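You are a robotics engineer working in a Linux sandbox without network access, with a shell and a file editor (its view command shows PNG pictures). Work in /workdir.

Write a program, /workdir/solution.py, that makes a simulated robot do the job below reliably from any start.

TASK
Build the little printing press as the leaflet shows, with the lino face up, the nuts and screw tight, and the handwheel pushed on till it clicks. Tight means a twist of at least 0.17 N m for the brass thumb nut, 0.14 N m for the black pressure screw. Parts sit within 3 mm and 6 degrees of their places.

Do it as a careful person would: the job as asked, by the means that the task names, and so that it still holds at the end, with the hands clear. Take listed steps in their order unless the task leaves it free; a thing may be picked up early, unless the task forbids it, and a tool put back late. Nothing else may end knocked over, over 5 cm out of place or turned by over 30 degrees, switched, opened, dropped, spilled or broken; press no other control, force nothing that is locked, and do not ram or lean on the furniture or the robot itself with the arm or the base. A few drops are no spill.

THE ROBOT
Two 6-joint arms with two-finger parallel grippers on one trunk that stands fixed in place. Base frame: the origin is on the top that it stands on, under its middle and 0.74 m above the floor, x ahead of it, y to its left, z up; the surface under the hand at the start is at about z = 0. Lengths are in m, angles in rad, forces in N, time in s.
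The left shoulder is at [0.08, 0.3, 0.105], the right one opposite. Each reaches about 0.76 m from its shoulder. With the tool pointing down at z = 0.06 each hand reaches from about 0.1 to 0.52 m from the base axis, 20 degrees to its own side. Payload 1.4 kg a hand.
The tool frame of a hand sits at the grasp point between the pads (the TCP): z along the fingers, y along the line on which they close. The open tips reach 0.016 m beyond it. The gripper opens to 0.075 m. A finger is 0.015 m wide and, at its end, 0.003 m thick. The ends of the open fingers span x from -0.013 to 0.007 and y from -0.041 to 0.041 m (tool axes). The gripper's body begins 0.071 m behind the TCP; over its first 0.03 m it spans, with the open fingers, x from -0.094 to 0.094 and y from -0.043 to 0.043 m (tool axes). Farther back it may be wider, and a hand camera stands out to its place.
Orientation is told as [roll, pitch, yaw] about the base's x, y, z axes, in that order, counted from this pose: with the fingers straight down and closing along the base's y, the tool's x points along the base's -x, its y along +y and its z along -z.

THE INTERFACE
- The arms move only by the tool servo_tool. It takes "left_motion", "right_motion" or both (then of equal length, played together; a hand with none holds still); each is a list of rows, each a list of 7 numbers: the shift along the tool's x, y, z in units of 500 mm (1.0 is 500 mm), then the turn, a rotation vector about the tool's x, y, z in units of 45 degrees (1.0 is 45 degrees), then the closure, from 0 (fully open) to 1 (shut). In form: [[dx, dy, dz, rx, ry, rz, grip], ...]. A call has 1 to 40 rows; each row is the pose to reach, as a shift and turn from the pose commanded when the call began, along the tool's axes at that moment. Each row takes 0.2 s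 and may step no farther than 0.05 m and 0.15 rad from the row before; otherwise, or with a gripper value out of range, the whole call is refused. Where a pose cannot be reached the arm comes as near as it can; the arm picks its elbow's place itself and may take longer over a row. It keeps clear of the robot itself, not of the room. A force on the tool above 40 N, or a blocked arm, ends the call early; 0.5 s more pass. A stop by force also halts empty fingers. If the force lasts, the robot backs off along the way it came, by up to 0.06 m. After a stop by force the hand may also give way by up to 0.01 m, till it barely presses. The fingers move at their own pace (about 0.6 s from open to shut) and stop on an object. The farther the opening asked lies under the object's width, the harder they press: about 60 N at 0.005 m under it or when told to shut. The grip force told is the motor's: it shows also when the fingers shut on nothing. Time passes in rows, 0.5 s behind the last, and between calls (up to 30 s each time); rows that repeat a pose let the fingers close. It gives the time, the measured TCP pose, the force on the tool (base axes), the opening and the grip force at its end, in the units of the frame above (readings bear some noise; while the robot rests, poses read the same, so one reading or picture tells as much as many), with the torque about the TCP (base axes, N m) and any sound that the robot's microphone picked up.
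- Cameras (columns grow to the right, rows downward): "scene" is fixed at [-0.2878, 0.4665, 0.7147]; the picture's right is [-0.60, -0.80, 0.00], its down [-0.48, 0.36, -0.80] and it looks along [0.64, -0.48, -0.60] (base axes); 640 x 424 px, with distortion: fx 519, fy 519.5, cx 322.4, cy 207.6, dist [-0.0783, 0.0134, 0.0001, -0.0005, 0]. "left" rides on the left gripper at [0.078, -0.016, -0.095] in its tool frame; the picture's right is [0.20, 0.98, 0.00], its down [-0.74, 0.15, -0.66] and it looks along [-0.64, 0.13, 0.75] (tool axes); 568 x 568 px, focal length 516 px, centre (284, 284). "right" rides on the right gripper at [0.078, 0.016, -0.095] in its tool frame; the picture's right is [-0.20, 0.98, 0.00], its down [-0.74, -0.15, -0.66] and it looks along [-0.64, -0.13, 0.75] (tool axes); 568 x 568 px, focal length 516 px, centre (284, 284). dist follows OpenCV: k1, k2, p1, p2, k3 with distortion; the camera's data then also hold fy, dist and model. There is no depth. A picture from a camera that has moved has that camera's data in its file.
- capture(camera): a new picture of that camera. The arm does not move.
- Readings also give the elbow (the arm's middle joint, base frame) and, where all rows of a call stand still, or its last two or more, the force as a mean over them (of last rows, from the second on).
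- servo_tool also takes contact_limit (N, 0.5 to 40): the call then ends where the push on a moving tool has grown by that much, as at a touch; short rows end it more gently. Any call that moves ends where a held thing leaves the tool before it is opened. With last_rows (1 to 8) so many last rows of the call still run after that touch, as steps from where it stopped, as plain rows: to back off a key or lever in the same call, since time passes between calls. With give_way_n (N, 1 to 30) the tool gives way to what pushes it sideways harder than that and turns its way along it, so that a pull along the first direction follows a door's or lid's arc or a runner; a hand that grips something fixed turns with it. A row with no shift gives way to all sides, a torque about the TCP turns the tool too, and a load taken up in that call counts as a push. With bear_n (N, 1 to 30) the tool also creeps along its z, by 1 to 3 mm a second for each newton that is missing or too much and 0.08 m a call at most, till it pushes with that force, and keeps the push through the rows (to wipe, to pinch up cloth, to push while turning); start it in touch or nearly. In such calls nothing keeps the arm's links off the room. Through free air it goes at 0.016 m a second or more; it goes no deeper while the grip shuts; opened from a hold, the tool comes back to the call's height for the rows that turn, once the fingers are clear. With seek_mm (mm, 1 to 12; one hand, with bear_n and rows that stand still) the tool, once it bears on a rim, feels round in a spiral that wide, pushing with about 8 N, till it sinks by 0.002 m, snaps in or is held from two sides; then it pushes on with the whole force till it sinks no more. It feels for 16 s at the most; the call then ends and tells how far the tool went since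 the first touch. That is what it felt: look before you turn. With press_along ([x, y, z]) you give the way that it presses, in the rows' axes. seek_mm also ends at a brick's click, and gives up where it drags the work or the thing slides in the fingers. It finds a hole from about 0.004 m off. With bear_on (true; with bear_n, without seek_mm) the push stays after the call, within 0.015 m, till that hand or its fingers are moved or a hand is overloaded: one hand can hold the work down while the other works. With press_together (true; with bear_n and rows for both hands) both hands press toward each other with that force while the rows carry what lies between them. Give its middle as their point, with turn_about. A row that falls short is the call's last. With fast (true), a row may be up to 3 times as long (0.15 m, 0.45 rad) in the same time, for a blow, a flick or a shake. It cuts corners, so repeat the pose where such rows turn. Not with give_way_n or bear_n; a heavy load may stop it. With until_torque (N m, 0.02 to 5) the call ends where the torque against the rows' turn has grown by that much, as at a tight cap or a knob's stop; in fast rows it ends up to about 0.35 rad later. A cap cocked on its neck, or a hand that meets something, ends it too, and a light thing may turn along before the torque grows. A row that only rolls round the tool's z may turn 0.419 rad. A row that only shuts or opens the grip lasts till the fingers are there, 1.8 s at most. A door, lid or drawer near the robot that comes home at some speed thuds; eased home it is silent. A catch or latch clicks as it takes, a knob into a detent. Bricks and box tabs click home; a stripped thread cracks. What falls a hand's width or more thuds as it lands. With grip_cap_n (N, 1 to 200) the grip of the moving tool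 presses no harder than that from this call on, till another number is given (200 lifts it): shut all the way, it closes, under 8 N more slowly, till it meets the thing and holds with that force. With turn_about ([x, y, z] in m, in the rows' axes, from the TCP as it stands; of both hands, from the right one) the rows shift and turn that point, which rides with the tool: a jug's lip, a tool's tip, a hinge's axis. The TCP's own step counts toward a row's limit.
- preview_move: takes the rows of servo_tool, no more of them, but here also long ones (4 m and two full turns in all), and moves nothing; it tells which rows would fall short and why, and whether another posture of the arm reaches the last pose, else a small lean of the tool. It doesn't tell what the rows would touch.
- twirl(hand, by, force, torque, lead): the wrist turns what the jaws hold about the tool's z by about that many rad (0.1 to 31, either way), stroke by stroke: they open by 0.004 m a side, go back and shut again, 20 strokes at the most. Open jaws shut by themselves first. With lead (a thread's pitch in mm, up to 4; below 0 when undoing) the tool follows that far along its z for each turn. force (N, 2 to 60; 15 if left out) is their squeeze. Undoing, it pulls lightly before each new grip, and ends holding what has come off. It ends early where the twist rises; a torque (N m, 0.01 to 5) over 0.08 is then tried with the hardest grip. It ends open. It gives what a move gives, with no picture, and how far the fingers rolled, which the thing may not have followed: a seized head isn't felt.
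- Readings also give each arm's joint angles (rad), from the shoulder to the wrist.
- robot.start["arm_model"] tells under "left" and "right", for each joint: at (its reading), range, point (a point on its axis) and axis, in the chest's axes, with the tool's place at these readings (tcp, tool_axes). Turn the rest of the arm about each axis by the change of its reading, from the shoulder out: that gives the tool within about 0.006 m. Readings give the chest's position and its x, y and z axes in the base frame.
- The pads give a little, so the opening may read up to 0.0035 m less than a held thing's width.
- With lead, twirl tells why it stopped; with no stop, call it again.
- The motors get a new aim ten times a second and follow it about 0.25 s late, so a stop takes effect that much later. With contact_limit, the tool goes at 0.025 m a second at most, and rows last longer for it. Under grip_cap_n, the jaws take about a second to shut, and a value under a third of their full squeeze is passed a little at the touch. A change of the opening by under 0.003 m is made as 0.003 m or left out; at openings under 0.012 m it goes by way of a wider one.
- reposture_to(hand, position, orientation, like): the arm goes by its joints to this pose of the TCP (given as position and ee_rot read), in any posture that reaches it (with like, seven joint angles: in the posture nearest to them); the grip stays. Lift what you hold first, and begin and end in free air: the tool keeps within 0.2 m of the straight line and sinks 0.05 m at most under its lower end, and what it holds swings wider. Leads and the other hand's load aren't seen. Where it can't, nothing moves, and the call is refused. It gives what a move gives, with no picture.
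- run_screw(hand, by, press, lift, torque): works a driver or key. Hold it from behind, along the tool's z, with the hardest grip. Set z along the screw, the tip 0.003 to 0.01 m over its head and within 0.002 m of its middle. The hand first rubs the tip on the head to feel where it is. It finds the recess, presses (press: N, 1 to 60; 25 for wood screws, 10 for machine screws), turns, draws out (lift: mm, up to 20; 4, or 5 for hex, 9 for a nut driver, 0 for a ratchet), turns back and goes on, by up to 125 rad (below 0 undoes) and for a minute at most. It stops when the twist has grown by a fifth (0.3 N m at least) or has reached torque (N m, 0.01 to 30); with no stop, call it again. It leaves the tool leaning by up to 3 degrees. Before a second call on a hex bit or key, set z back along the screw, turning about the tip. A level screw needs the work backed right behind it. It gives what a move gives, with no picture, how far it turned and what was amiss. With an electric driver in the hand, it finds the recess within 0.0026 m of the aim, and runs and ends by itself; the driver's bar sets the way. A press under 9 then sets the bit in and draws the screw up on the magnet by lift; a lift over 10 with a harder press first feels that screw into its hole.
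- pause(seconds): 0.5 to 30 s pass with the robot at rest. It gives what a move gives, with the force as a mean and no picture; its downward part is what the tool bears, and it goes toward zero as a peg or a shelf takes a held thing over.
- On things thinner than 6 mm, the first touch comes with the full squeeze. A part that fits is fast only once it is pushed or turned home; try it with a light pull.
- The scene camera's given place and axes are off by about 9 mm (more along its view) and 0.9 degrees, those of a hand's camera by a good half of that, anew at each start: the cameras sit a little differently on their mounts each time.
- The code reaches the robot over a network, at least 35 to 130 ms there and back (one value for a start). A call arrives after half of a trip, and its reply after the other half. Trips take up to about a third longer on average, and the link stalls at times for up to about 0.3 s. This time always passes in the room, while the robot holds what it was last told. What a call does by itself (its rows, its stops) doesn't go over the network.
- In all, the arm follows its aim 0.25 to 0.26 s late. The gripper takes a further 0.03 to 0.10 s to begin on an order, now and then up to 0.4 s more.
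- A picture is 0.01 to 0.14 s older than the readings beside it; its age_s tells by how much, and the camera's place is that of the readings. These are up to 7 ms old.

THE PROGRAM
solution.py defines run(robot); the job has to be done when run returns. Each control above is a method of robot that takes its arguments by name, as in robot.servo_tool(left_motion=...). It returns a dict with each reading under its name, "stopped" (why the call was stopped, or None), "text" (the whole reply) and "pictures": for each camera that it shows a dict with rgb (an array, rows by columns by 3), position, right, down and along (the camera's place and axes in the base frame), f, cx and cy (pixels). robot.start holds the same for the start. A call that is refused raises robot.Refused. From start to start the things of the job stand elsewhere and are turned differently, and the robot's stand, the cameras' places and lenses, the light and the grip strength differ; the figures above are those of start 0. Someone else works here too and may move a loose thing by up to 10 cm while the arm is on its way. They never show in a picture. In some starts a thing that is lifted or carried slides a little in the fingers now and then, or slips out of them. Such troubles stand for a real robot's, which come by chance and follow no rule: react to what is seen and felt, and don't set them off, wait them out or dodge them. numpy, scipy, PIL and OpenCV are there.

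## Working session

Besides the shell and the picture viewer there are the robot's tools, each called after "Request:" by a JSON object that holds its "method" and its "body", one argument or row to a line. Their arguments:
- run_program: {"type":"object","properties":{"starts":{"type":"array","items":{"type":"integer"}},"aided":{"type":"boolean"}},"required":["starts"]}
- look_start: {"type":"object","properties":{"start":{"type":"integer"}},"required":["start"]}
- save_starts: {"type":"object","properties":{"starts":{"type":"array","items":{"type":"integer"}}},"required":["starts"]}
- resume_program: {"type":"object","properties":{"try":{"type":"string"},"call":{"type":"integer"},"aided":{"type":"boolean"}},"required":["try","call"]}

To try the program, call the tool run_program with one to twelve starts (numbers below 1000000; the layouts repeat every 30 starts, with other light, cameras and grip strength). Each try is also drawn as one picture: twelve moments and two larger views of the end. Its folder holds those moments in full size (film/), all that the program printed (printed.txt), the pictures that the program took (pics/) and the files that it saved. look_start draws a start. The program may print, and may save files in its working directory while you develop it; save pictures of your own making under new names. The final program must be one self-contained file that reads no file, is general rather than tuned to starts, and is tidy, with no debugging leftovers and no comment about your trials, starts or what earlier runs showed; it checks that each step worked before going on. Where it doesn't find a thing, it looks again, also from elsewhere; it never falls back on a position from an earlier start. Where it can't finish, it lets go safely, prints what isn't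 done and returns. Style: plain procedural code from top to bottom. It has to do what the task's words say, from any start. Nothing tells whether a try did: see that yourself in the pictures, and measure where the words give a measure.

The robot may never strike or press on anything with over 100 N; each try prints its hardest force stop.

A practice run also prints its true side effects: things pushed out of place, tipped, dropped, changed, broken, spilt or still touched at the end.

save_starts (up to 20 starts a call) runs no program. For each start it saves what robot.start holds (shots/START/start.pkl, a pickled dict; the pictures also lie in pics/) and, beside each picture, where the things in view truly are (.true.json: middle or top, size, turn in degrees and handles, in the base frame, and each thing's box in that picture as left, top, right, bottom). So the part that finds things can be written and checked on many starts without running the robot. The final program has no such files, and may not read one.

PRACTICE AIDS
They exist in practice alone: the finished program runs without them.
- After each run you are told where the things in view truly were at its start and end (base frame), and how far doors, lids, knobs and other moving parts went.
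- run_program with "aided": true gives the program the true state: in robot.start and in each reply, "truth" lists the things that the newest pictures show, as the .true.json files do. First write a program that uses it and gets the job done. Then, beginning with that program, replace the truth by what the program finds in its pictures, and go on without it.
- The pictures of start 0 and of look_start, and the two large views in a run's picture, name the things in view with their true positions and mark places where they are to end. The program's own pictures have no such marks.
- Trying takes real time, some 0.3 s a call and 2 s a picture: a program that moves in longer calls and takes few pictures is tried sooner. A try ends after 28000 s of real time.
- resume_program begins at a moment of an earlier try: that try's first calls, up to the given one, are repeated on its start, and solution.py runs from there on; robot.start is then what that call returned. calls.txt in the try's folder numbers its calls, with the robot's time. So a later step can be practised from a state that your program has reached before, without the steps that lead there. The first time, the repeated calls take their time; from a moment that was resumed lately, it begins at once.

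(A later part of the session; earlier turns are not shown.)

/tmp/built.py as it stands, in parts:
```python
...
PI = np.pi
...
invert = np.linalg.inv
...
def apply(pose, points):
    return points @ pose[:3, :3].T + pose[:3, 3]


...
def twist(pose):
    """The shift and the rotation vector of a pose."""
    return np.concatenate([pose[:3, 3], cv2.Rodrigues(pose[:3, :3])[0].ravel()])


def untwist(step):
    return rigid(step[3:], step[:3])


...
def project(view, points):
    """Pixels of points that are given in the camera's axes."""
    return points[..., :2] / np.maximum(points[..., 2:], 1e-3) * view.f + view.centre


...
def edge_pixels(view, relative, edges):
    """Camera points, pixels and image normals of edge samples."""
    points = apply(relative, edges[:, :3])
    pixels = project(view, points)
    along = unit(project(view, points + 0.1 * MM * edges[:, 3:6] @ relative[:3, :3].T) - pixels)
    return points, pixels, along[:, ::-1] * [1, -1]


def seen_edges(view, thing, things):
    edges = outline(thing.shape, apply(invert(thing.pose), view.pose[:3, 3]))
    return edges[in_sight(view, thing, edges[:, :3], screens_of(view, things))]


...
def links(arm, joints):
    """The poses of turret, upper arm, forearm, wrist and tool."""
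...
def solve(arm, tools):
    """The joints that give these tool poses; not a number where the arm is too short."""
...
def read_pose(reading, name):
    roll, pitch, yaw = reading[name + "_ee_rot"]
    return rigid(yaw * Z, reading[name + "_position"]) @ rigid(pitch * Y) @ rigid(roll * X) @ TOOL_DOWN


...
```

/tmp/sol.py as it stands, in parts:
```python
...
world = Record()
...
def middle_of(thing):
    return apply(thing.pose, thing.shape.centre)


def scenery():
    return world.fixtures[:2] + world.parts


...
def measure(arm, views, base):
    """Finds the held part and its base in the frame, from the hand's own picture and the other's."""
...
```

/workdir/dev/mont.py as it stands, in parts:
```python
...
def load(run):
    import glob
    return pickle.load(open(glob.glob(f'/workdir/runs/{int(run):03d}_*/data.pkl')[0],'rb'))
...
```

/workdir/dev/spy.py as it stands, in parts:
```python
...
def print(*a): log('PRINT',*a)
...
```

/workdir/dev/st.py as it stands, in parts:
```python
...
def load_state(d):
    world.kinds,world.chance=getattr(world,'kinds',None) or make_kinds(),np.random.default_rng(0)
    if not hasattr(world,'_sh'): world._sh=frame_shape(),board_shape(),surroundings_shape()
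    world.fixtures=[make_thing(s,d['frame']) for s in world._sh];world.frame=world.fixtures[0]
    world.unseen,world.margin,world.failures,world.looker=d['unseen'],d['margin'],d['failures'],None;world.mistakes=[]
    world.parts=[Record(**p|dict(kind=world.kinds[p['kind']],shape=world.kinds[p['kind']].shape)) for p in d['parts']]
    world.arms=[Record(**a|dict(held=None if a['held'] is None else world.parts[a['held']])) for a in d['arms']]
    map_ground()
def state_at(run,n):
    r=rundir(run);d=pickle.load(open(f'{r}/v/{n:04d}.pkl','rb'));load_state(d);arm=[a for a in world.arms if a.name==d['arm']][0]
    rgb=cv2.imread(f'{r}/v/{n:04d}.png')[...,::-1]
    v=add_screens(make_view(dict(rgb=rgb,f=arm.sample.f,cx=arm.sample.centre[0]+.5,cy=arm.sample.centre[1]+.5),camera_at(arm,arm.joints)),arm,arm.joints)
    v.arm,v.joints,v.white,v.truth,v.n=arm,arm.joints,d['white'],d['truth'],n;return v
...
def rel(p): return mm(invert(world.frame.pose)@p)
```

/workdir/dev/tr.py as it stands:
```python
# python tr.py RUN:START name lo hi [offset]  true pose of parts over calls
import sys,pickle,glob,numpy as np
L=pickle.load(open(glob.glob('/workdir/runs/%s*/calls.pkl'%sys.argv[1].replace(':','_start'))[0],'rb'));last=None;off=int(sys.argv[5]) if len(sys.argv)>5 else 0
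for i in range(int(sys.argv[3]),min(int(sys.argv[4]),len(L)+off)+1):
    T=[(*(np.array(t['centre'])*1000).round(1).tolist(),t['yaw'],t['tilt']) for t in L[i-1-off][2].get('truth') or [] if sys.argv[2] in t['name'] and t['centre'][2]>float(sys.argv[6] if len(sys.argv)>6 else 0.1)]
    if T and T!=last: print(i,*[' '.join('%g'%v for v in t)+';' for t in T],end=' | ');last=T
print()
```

Request:
{"method": "resume_program", "body": {
  "try": "022_start7",
  "call": 716,
  "aided": true
}}

```text
start 7: the program ran to its end; ended at 2873 s after 482 calls; force stops 0; side effects: none; picture: runs/023_start7/film.png
truly, at the start (base frame, m): bronze fork bearing middle [0.254, 0.158, 0.024], turned 93.0 degrees; black pressure block middle [0.38, 0.337, 0.014], turned 165.0 degrees; bronze fork bearing middle [0.2, 0.057, 0.024], turned 19.0 degrees; black pressure block middle [0.304, 0.07, 0.014], turned 124.0 degrees; steel roller middle [0.21, -0.237, 0.026], turned 156.0 degrees; press bed middle [0.34, 0.27, 0.021], turned -90.0 degrees; black rubber roller middle [0.3, -0.225, 0.026], turned 176.0 degrees; steel yoke middle [0.35, 0.135, 0.021], turned -90.0 degrees; green bridge plate middle [0.404, -0.148, 0.013], turned 8.0 degrees; brass thumb nut middle [0.455, -0.351, 0.013], turned -178.0 degrees; brass thumb nut middle [0.398, -0.389, 0.013], turned 95.0 degrees; black pressure screw middle [0.258, 0.2, 0.021], turned 98.0 degrees; red handwheel middle [0.276, -0.342, 0.034], turned -180.0 degrees; press frame middle [0.33, -0.03, 0.079], turned -90.0 degrees; blue postcard pack middle [0.612, -0.46, 0.011], turned -93.0 degrees; press parts board middle [0.31, -0.03, 0.015], turned -90.0 degrees
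truly, at the end (base frame, m): black pressure block middle [0.33, -0.069, 0.106], turned 89.0 degrees; bronze fork bearing middle [0.33, -0.069, 0.046], turned -91.0 degrees; black pressure block middle [0.331, 0.013, 0.106], turned -91.0 degrees; press bed middle [0.333, -0.028, 0.061], turned -90.0 degrees; black rubber roller middle [0.331, -0.027, 0.088], turned -1.0 degrees; steel yoke middle [0.33, -0.028, 0.119], turned -91.0 degrees; green bridge plate middle [0.33, -0.028, 0.135], turned 89.0 degrees; brass thumb nut middle [0.348, -0.069, 0.145], turned -133.0 degrees; brass thumb nut middle [0.313, 0.013, 0.145], turned 105.0 degrees; black pressure screw middle [0.33, -0.028, 0.149], turned 132.0 degrees; red handwheel middle [0.323, -0.113, 0.033], turned -179.0 degrees; press frame middle [0.33, -0.028, 0.079], turned -91.0 degrees; press parts board middle [0.31, -0.029, 0.015], turned -90.0 degrees; press leaflet middle [0.577, 0.002, 0.133], turned -91.0 degrees; blue relief ink can middle [0.512, 0.63, 0.027], turned -90.0 degrees
^^^^^^^^^
  File "solution.py", line 1843, in set_in
    return push_on(arm, step, tool_out(0))
  File "solution.py", line 2165, in push_on
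    let_go(arm,'set');withdraw(arm,0.03,way);withdraw(arm,0.05);checkpoint('wheeled');strip('nut',1);strip('screw',0);raise RuntimeError('end of the experiment')
                                                                                                                      ^^^^^^^^^^^^^^^^^^^^^^^^^^^^^^^^^^^^^^^^^^^
RuntimeError: end of the experiment

real 1676 s cpu 43 s calls 1198
```

```bash
cd /workdir; W=130 dev/lg 023:7 716 1300 "stroke [12]|stroke 0 True|turning|seat|PRINT|SOUND|checkp|plan|push|frame|strip|measure|press" | cut -c1-130 | sed 's/; the comm.*//' | tail -n +8 | head -130
```

```text
746 seat nut True 0.73/1.00/0.79 [19.7 -40.7 138 0.2 0.1 -0] 
746 turning right lean 25 span 135
865 STOPPED stopped in row 8 (right hand): the torque grew by the amount asked
865 stroke 0 True 0.69 h 1.0 [-2.6 2.7 0.2] F [-3 -1.8 0.6] T [8 -3 -5] w 20.7 g 15
872 STOPPED stopped in row 7 (right hand): the torque grew by the amount asked
872 stroke 1 True 0.26 h 0.7 [-1.5 1.2 -0.2] F [-4.4 -0.3 0.5] T [2 7 -7] w 20.4 g 39
879 STOPPED stopped in row 7 (right hand): the torque grew by the amount asked
879 stroke 2 True 0.27 h 0.5 [-1.2 2.3 -0.3] F [-1 -0.9 -0.5] T [7 -4 -4] w 20.4 g 37
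888 seat nut True 0.80/1.00/0.93 [18.7 -40.9 132.1 0.1 0.1 -0] 
888 checkpoint s11 sim 2186 real 589
890 plan screw left cost 1.2 w 30 [8.7 -2.3 39 -119.3 15.7 119.3] 0
896 press [-0.5 0.4 0.3] F [-0.5 -0.8 -0.1]
905 measure 0.76/0.85:0.00 0.67/0.55:0.75 [-1.8 0.2 150.5 0.6 -0.3 149.6] grasp [9.1 -2.2 38.3]
908 measure 0.73/0.65:0.00 0.71/0.54:0.76 [0.4 1.4 138.1 -1.7 0.2 150.1] grasp [8.3 -2.1 39.2]
911 measure 0.69/0.70:0.00 0.69/0.52:0.74 [0.2 0.9 139.2 -0.1 0.5 150.9] grasp [8.5 -2.1 39.1]
914 measure 0.69/0.70:0.00 0.71/0.55:0.75 [-1.5 -0.1 138.3 0.5 0.1 150.5] grasp [8.5 -2.1 39.1]
915 press [0.5 0.1 -0.8] F [0.3 -1.7 -2.7]
916 press [-0.4 -0.5 1.1] F [-0.8 -0.2 1.6]
920 seat screw True 0.88/0.86/0.88 [-0.7 -0.1 125.5 -0.6 0.4 0.4] [-1.1 0.1 0.1]
920 turning right lean 35 span 120
1046 STOPPED stopped in row 20 (right hand): the torque grew by the amount asked
1046 stroke 0 True 2.05 h 1.0 [-2.9 4.9 0.2] F [1.4 3.2 4.3] T [1 1 -14] w 29.4 g 15
1053 STOPPED stopped in row 4 (right hand): the torque grew by the amount asked
1053 stroke 1 True 0.13 h 0.4 [-0.4 0.3 0.1] F [-3.8 -1.1 -0.3] T [-5 18 -14] w 29.7 g 40
1060 STOPPED stopped in row 3 (right hand): the torque grew by the amount asked
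1060 stroke 2 True 0.03 h 0.4 [-0.5 -0.2 -0.1] F [-4.7 -2.1 -0.4] T [11 -6 -15] w 29.1 g 40
1065 seat screw True 0.72/0.82/0.92 [-0.8 0.1 118.1 -0.1 0.1 0.3] [-1 0.3 0]
1065 checkpoint s12 sim 2663 real 1232
1067 plan handwheel right cost 1.0 w 56 [0 -9.5 8.7 -114.9 -114.9 -22.9] 0
1074 press [0.1 -0.9 0.7] F [-0.1 0.5 0.2]
1083 measure 0.91/0.90:0.53 0.85/0.75:0.74 [0.7 -93.2 37.2 -1 15.6 -0.2] grasp [-0 -10.4 8.2]
1086 measure 0.92/0.87:0.88 0.94/0.74:0.73 [1.2 -79.3 36 -0.1 13.9 -0.1] grasp [0 -10.3 8.5]
1089 measure 0.89/0.87:0.90 0.90/0.75:0.74 [0.7 -79.2 37.4 -0.3 15 0.5] grasp [-0 -10.5 8.1]
1092 measure 0.91/0.87:0.86 0.90/0.73:0.75 [1.3 -79.1 36 -0.7 14.2 0.2] grasp [-0 -10.4 8.2]
1092 checkpoint wheel1092 sim 2720 real 1307
1093 press [-0.5 -0.4 -0.3] F [1.4 0.2 -1.4]
1093 push 12 F [1.4 0.2 -1.4] T [-1 7 0] w 54.3 g 51
1094 frame [-0.8 0.3 0.7 -0.1 -0.1 -0.1]
1095 press [-1.2 -0.8 -1.3] F [-0.4 0.3 -0.8]
1095 push 9 F [-0.4 0.3 -0.8] T [-3 -4 -1] w 54.3 g 50
1096 frame [-0.2 0.2 0.1 -0.1 0 0]
1097 press [-1.3 -3.5 -2.1] F [3.1 -0.3 -0.5]
1097 push 6 F [3.1 -0.3 -0.5] T [-10 5 -1] w 54.3 g 50
1098 frame [-0.5 0.5 0.6 -0 -0.1 -0]
1099 press [-1.7 -5.8 -2.4] F [2.5 -1.6 -0.2]
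1099 push 3 F [2.5 -1.6 -0.2] T [-2 6 4] w 54.3 g 50
1100 frame [-0.4 0.7 0.9 0.2 0.1 -0.1]
1101 press [-1.9 -8.6 -3] F [0.8 -3 -0.7]
1101 push 0 F [0.8 -3 -0.7] T [-6 -1 4] w 54.3 g 49
1102 frame [0.7 0.2 0.1 -0 -0.2 0.1]
1103 press [-2.3 -11.2 -3.5] F [0.8 -3.4 0.7]
1103 push -3 F [0.8 -3.4 0.7] T [-2 2 6] w 54.3 g 50
1104 frame [-0.5 0.8 0.4 0.1 0.3 -0.1]
1105 press [-2.8 -13.8 -3.9] F [-1.3 -5.3 1.1]
1105 push -6 F [-1.3 -5.3 1.1] T [-7 5 0] w 54.3 g 50
1106 frame [-0.6 1 0.4 0.1 0.4 -0.2]
1107 press [-3.3 -17.5 -4.5] F [-0.6 -5.9 1.6]
1107 push -10 F [-0.6 -5.9 1.6] T [3 5 0] w 54.3 g 50
1108 frame [-0.8 1.5 0.5 0.1 0.4 -0]
1109 press [-3.6 -20.9 -5.4] F [-1 -7.3 1.4]
1109 push -14 F [-1 -7.3 1.4] T [-11 1 3] w 54.3 g 50
1110 frame [-0.8 2 0.4 0.2 0.4 0]
1111 press [-4 -24.1 -5.9] F [-3.7 -9.7 0.5]
1111 push -18 F [-3.7 -9.7 0.5] T [-2 -1 1] w 54.0 g 50
1112 frame [-0.3 1.9 0.4 0.1 0.2 -0]
1114 press [-4 -27.6 -6] F [1.1 -9.5 2.5]
1114 push -22 F [1.1 -9.5 2.5] T [-11 3 8] w 54.0 g 50
1115 frame [-0.6 2.3 0.3 -0.1 0.2 -0.1]
1119 checkpoint wheeled sim 2781 real 1489
1119 turning left lean 40 span 97
1126 strip 0.025 0.016 112.0 [-90.0] F [1.6 -3.8 2.4] T [8 5 12] w 20.7 g 40
1127 strip 0.052 0.042 112.0 [-90.0] F [1.2 -3.5 2.3] T [5 5 13] w 20.4 g 39
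1128 strip 0.080 0.069 112.0 [-90.0] F [0.8 -4 3.9] T [0 3 16] w 20.4 g 38
1129 strip 0.110 0.090 112.0 [-90.0] F [1.2 -3 2.7] T [4 -1 16] w 20.4 g 38
1130 strip 0.142 0.121 112.0 [-90.0] F [0.5 -2.6 2.3] T [0 4 13] w 20.2 g 38
1131 strip 0.175 0.149 112.0 [-90.0] F [1 -3.4 2.7] T [-1 1 24] w 20.2 g 38
1132 strip 0.210 0.183 112.0 [-90.0] F [3.2 -6 3.3] T [8 6 39] w 20.4 g 38
1133 strip 0.247 0.213 111.0 [-90.0] F [-1.9 -0.5 1.5] T [6 -1 37] w 20.4 g 39
1134 strip 0.285 0.253 109.0 [-90.0] F [1.7 -4.5 2] T [-5 14 32] w 20.4 g 38
1135 strip 0.325 0.283 109.0 [-90.0] F [-0.3 -2.6 0.3] T [-9 9 34] w 20.4 g 39
1136 strip 0.367 0.333 108.0 [-90.0] F [0.3 -3.6 2.6] T [-3 7 35] w 20.7 g 39
1137 strip 0.410 0.371 108.0 [-90.0] F [-0.7 -1.3 1.3] T [10 0 39] w 20.7 g 40
1138 strip 0.455 0.421 108.0 [-90.0] F [0.5 -2.9 0.8] T [10 -5 32] w 20.7 g 40
1139 strip 0.502 0.468 108.0 [-90.0] F [1.6 -4.3 1.4] T [-4 10 25] w 21.0 g 41
1140 strip 0.550 0.525 107.0 [-90.0] F [1.1 -2.8 0] T [-7 -5 25] w 20.7 g 40
1141 strip 0.600 0.573 107.0 [-90.0] F [1.6 -4.3 1.8] T [-4 7 19] w 20.7 g 40
1142 strip 0.652 0.629 107.0 [-90.0] F [-0.7 -0.4 -2.3] T [-11 -3 13] w 20.7 g 40
1143 strip 0.705 0.685 107.0 [-90.0] F [-2.1 0.5 -2] T [-11 -8 16] w 20.4 g 39
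1144 strip 0.760 0.733 107.0 [-90.0] F [-1.8 1.2 -0.6] T [-11 -1 18] w 20.2 g 38
1145 strip 0.817 0.778 107.0 [-90.0] F [-3.7 1.9 -0.9] T [-12 8 28] w 20.4 g 38
1146 strip 0.875 0.835 107.0 [-90.0] F [-6.2 3 -1] T [-1 -9 43] w 20.4 g 39
1147 strip 0.935 0.896 107.0 [-90.0] F [-4.7 2.4 -0.6] T [-9 10 36] w 20.7 g 39
1148 strip 0.997 0.956 107.0 [-90.0] F [-3.7 0.9 0.1] T [-5 12 31] w 20.7 g 40
1149 strip 1.060 1.023 106.0 [-90.0] F [-4 1 -0.5] T [-4 7 30] w 20.7 g 40
1150 strip 1.125 1.098 106.0 [-90.0] F [-4.2 1.6 0.1] T [-3 3 22] w 20.7 g 40
1151 strip 1.192 1.168 106.0 [-90.0] F [-4.8 2.5 -1.5] T [2 -6 17] w 20.7 g 39
1152 strip 1.260 1.231 106.0 [-90.0] F [-5.3 1.6 0.4] T [1 -7 16] w 20.4 g 39
1153 strip 1.330 1.298 106.0 [-90.0] F [-3.3 1.2 -0.6] T [7 6 25] w 20.2 g 38
1154 strip 1.402 1.360 106.0 [-90.0] F [-5 0.9 -1] T [9 8 39] w 20.4 g 38
1155 strip 1.475 1.438 106.0 [-90.0] F [-1.1 -0.6 0.6] T [8 9 25] w 20.7 g 40
1158 turning right lean 35 span 127
1165 strip 0.025 0.009 137.0 [-90.0] F [4.4 0.4 4.2] T [-3 17 27] w 28.8 g 40
1166 strip 0.052 0.039 135.0 [-90.0] F [3.3 -0.1 2.4] T [-12 15 33] w 28.8 g 40
1167 strip 0.080 0.072 133.0 [-90.0] F [6.4 1.1 4.9] T [-9 18 29] w 28.8 g 40
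1168 strip 0.110 0.089 132.0 [-90.0] F [3.5 -0.2 1.2] T [4 41 55] w 28.8 g 40
1169 strip 0.142 0.100 132.0 [-90.0] F [5.9 0.5 4.3] T [-5 50 82] w 28.8 g 40
1170 strip 0.175 0.115 132.0 [-90.0] F [4.6 -2.4 3.1] T [-1 31 96] w 29.1 g 41
1171 strip 0.210 0.142 132.0 [-90.0] F [6.2 -0.1 5.4] T [-16 31 108] w 29.4 g 42
1172 strip 0.247 0.172 132.0 [-90.0] F [6.8 0 4.7] T [-37 58 127] w 29.4 g 42
1173 strip 0.285 0.201 132.0 [-90.0] F [6 0.2 5] T [-45 54 131] w 29.7 g 44
1174 strip 0.325 0.238 132.0 [-90.0] F [6.6 0.5 4.7] T [-44 46 123] w 29.7 g 44
1175 strip 0.367 0.283 132.0 [-90.0] F [8.4 2.9 5.7] T [-50 42 122] w 29.7 g 44
1176 strip 0.410 0.325 132.0 [-91.0] F [4 -1.3 2.6] T [-46 42 131] w 29.7 g 44
1177 strip 0.455 0.369 132.0 [-91.0] F [5.2 -0.9 3.3] T [-35 31 118] w 29.7 g 44
1178 strip 0.502 0.422 132.0 [-91.0] F [6.5 1.3 3.2] T [-17 24 102] w 29.7 g 43
1179 strip 0.550 0.478 132.0 [-91.0] F [2.5 0.9 0.4] T [-14 20 84] w 29.4 g 42
1180 strip 0.600 0.551 132.0 [-91.0] F [3 0.8 0.6] T [1 -6 58] w 28.8 g 39
1181 strip 0.652 0.594 132.0 [-91.0] F [7.5 1.8 4.3] T [-21 38 79] w 28.6 g 39
1182 strip 0.705 0.627 132.0 [-91.0] F [10.6 3.9 4] T [-11 63 114] w 29.1 g 41
1183 strip 0.760 0.683 132.0 [-91.0] F [6 -0.4 2.6] T [-1 47 113] w 29.4 g 42
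1184 strip 0.817 0.722 132.0 [-91.0] F [9.5 1.7 5] T [-11 66 139] w 29.4 g 43
1185 strip 0.875 0.783 132.0 [-91.0] F [9.9 3.5 4] T [-23 65 125] w 29.7 g 44
1186 strip 0.935 0.833 132.0 [-91.0] F [7.5 1.3 2] T [-5 43 129] w 29.7 g 44
1187 strip 0.997 0.901 132.0 [-91.0] F [8.3 2.4 1.3] T [3 31 119] w 29.7 g 44
1188 strip 1.060 0.988 132.0 [-91.0] F [2.6 -1.2 -2.7] T [4 25 91] w 29.4 g 42
1189 strip 1.125 1.070 132.0 [-91.0] F [2.7 -0.2 -1.6] T [8 -6 62] w 28.8 g 40
1190 strip 1.192 1.124 132.0 [-91.0] F [2.9 -2 0.2] T [5 10 84] w 28.6 g 40
1191 strip 1.260 1.184 132.0 [-91.0] F [1.7 -5.6 -0.3] T [34 31 114] w 29.1 g 41
1192 strip 1.330 1.237 132.0 [-91.0] F [2.9 -5.2 -0.5] T [33 43 127] w 29.4 g 42
1193 strip 1.402 1.322 132.0 [-91.0] F [-0.3 -7.8 0.3] T [42 27 126] w 29.7 g 44
```

```bash
cd /workdir/dev; python tr.py 023:7 handwheel 1080 1120 716 0; python tr.py 023:7 "steel roller" 1060 1120 716 0;python tr.py 023:7 "board" 1060 1198 716 0; python - <<'EOF'
import cv2,numpy as np
from st import *
ims=[]
for n in (1066+1,1073,1091,1092,1096,1112):
    try: v=state_at('023:7',n)
    except Exception as e: print(n,e);continue
    p=[p for p in world.parts if p.kind.name=='handwheel'][0]
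    u=project(v,apply(invert(v.pose),middle_of(p))).astype(int).clip(110,458)
    im=(255*(v.rgb/255)**0.6).astype(np.uint8)[u[1]-110:u[1]+110,u[0]-110:u[0]+110][::-1,::-1,::-1]
    ims.append(cv2.resize(im,(440,440),interpolation=cv2.INTER_CUBIC))
while len(ims)<6: ims.append(ims[0]*0)
cv2.imwrite('/workdir/pics/a.png',np.vstack([np.hstack(ims[:3]),np.hstack(ims[3:])]))
EOF
```

```text
1080 331 -129 43 -178 89; | 1084 332 -116 41 179 90; | 1087 331 -116 42 180 90; | 1090 333 -116 41 179 90; | 1093 333 -114 40 178 91; | 1095 332 -112 39 179 91; | 1097 332 -112 39 -180 90; | 1099 332 -112 38 -179 89; | 1101 331 -112 38 -178 89; | 1103 331 -112 37 -176 88; | 1105 330 -112 36 -176 87; | 1107 330 -112 36 -174 87; | 1109 330 -112 35 -173 86; | 1111 329 -111 34 -173 86; | 1113 329 -111 34 -173 85; | 1117 325 -113 33 177 90; | 1118 323 -113 33 -179 90; | 
1060 331 -42 42 162 90; | 1061 331 -42 42 148 90; | 1062 331 -42 42 154 90; | 1095 331 -41 42 2 90; | 1099 331 -41 42 3 90; | 1101 331 -41 42 22 90; | 1103 331 -41 42 28 90; | 1104 331 -41 42 27 90; | 1105 331 -40 42 27 90; | 1107 331 -40 42 35 90; | 1109 331 -40 42 43 90; | 1111 331 -39 42 45 90; | 1113 331 -39 42 55 90; | 1114 331 -39 42 57 90; | 1116 331 -39 42 58 90; | 1117 331 -39 42 130 90; | 1118 331 -39 42 127 90; | 
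1060 310 -30 15 -90 0; | 1109 310 -29 15 -90 0; | 
```

View /workdir/pics/a.png

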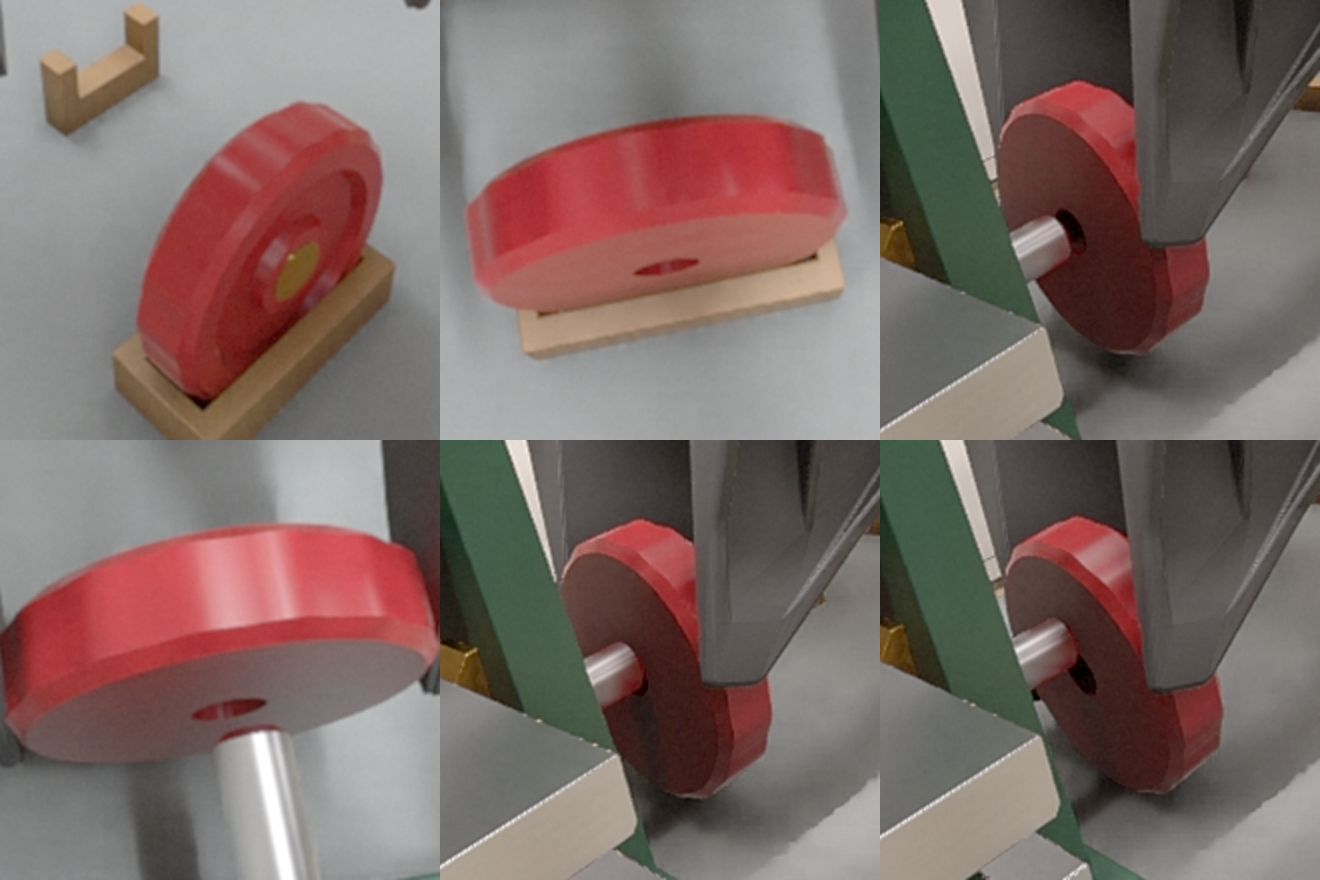

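```bash
cd /workdir/dev; cat > /tmp/q.py <<'EOF'
import sys;sys.path.insert(0,'/workdir/dev')
from st import *
side=state_at('023:7',1091);W=world.arms;own=state_at('023:7',1092);side.arm=[a for a in world.arms if a.name==side.arm.name][0]
arm=own.arm;p=arm.held;base=[q for q in world.parts if q.kind.name=='steel roller'][0]
print('before',rel(p.pose),rel(base.pose))
measure(arm,[own,side],base)
print('after',rel(p.pose),rel(base.pose))
ims=[]
for v in (own,side):
    u=project(v,apply(invert(v.pose),middle_of(p))).astype(int).clip(140,428)-140
    im=(255*(v.rgb/255)**0.6).astype(np.uint8)[u[1]:u[1]+280,u[0]:u[0]+280];im=cv2.resize(im,(700,700),interpolation=cv2.INTER_CUBIC)
    for k,t in enumerate((p,base,world.frame)):
        for q in edge_pixels(v,invert(v.pose)@t.pose,seen_edges(v,t,scenery()))[1]: cv2.circle(im,tuple((((q-u+0.5)*2.5-0.5)*16).astype(int)),24,[(255,255,0),(0,255,255),(255,0,255)][k],-1,cv2.LINE_AA,4)
    ims.append(im[::-1,::-1,::-1])
cv2.imwrite('/workdir/pics/a.png',np.hstack(ims))
EOF
python /tmp/q.py
```

```text
before [  1.1 -78.8  35.7  -0.1  15.    0.5] [ 1.4  2.1 36.3 -0.1  0.   0.2]
after [  1.3 -79.1  36.   -0.7  14.2   0.2] [ 2.1  1.4 36.1  0.   0.   0.1]
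```

View /workdir/pics/a.png

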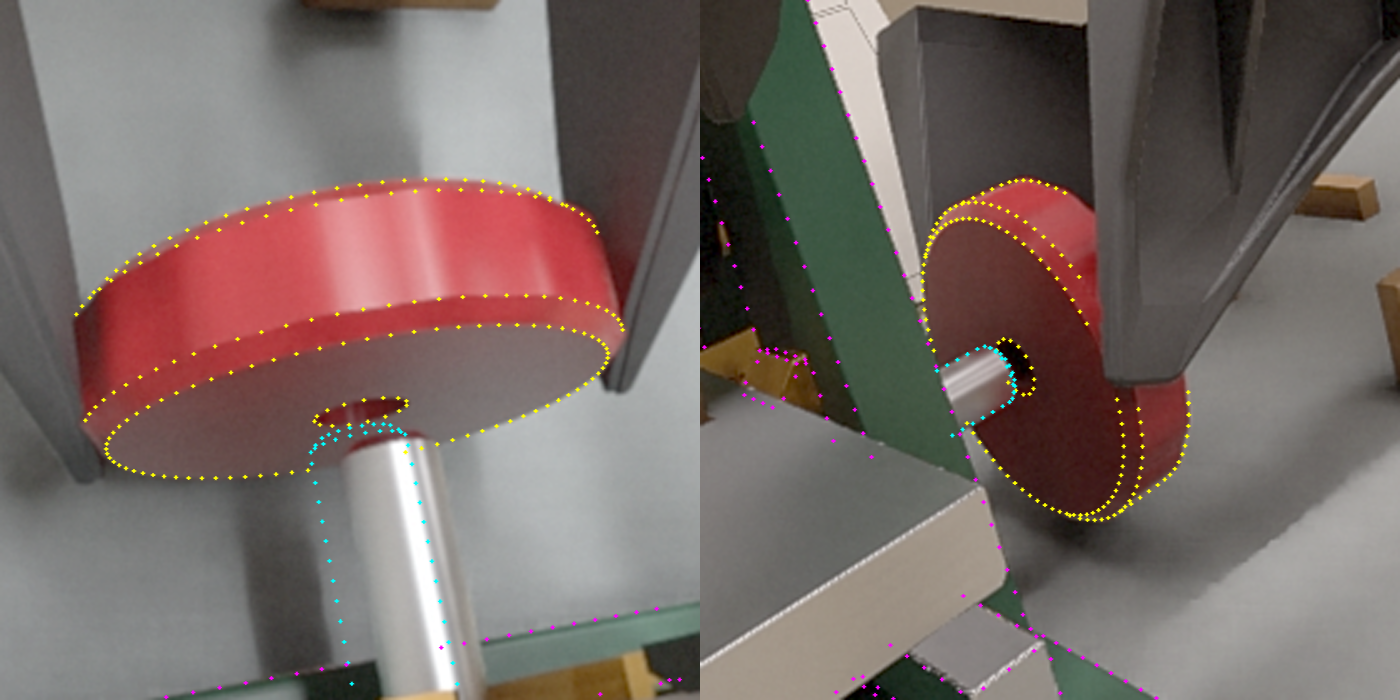

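```bash
cd /workdir/dev; cat > /tmp/k.py <<'EOF'
import sys;sys.path.insert(0,'/workdir/dev')
from st import *
L=pickle.load(open('/workdir/runs/023_start7/calls.pkl','rb'));load_state(pickle.load(open('/workdir/runs/022_start7/ck_s10.pkl','rb')))
def jac(arm,q):
    T=links(arm,q)[-1];J=[]
    for k in range(6):
        U=links(arm,q+1e-5*np.eye(6)[k])[-1];J.append(np.r_[U[:3,3]-T[:3,3],twist(U@invert(T))[3:]]/1e-5)
    return np.array(J).T
D={a.name:[] for a in world.arms};cmd={a.name:links(a,a.aim)[-1] for a in world.arms}
for name,kw,r in L:
    if name!='servo_tool': continue
    a=world.arms['right_motion' in kw];row=np.array(kw[a.name+'_motion'][-1]);q=solve(a,read_pose(r,a.name))
    if r['stopped'] or 'out of reach' in r['text'] or 'would meet' in r['text']: cmd[a.name]=read_pose(r,a.name);continue
    cmd[a.name]=cmd[a.name]@untwist(row[:6]*([.5]*3+[PI/4]*3))
    D[a.name].append(np.r_[solve(a,cmd[a.name])-q,jac(a,q).T@np.r_[r[a.name+'_wrist_force'],r[a.name+'_wrist_torque']],q])
for h,d in D.items():
    d=np.array(d);print(h,len(d))
    for k in range(6):
        A=np.c_[d[:,k],np.ones(len(d))];c=np.linalg.lstsq(A,-d[:,6+k],rcond=None)[0];print(' ',k,c.round(2),'res %.3f'%np.std(A@c+d[:,6+k]),'range',d[:,k].min().round(3),d[:,k].max().round(3))
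EOF
python /tmp/k.py
```

```text
left 64
  0 [38.85  0.2 ] res 0.373 range -0.005 0.014
  1 [-21.17   0.08] res 0.483 range -0.017 0.021
  2 [90.81  0.29] res 0.662 range -0.023 0.018
  3 [-40.3   -0.22] res 0.708 range -0.029 0.012
  4 [-8.45  0.02] res 0.139 range -0.003 0.043
  5 [2.42 0.03] res 0.071 range -0.012 0.044
right 321
  0 [82.69 -0.  ] res 0.549 range -0.017 0.034
  1 [-20.12  -0.05] res 0.547 range -0.026 0.02
  2 [87.43 -0.55] res 0.907 range -0.019 0.033
  3 [-24.94  -0.32] res 0.847 range -0.085 0.02
  4 [-1.19 -0.08] res 0.239 range -0.117 0.055
  5 [ 3.58 -0.04] res 0.130 range -0.015 0.112
```

```bash
cd /workdir/dev; cat >> /tmp/k.py <<'EOF'
np.set_printoptions(precision=3,suppress=True,linewidth=200)
d=np.array(D['right']);i=np.argmin(d[:,4])
for r in d[i-9:i+1]: print(r[:6],r[6:12].round(2))
print(d[i,12:]);i=np.argmax(d[:,5])
for r in d[i-2:i+1]: print(r[:6],r[6:12].round(2))
st=pickle.load(open('/workdir/shots/7/start.pkl','rb'));print(np.array(st['arm_model']['right']['range']).round(2).tolist())
EOF
python /tmp/k.py | tail -15
```

```text
[-0.002 -0.009  0.007 -0.011 -0.013  0.004] [ 0.16  0.25  0.26  0.05  0.05 -0.01]
[ 0.002 -0.012  0.011 -0.02  -0.023  0.009] [-0.66 -0.02 -0.8  -0.6   0.12  0.14]
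[ 0.005 -0.006  0.007 -0.021 -0.033  0.007] [-0.91 -0.06 -0.58 -0.41  0.26  0.11]
[ 0.009 -0.007  0.009 -0.031 -0.043  0.005] [-0.97  0.2   0.13 -0.02  0.48  0.05]
[ 0.013 -0.007  0.011 -0.039 -0.053  0.01 ] [-1.08 -0.2  -0.12  0.03  0.38  0.03]
[ 0.017 -0.005  0.009 -0.045 -0.06   0.01 ] [-1.21 -0.17  0.57  0.56  0.56 -0.06]
[ 0.022 -0.003  0.008 -0.053 -0.073  0.011] [-1.5  -0.35  0.32  0.47  0.6  -0.03]
[ 0.025 -0.001  0.008 -0.061 -0.088  0.01 ] [-1.8  -0.24  0.62  0.64  0.81 -0.04]
[ 0.029  0.003  0.004 -0.065 -0.1    0.01 ] [-1.94  0.22  1.83  1.31  1.18 -0.13]
[ 0.03  -0.002  0.015 -0.085 -0.117  0.019] [-2.38 -0.54  0.13  0.45  0.92  0.02]
[0.288 0.329 1.891 1.104 1.154 1.956]
[ 0.008 -0.02   0.019 -0.011  0.055  0.104] [-2.12 -1.19 -3.33 -2.33  0.83 -0.33]
[ 0.007 -0.02   0.014  0.     0.048  0.103] [-1.75 -0.73 -2.62 -2.55  0.71 -0.29]
[ 0.008 -0.024  0.018  0.001  0.054  0.112] [-1.69 -0.25 -1.93 -1.62  0.72 -0.24]
[[-2.58, 3.02], [-1.54, 2.06], [0.0, 0.0], [0.03, 3.05], [-1.54, 1.54], [0.03, 3.11], [-2.06, 2.06]]
```

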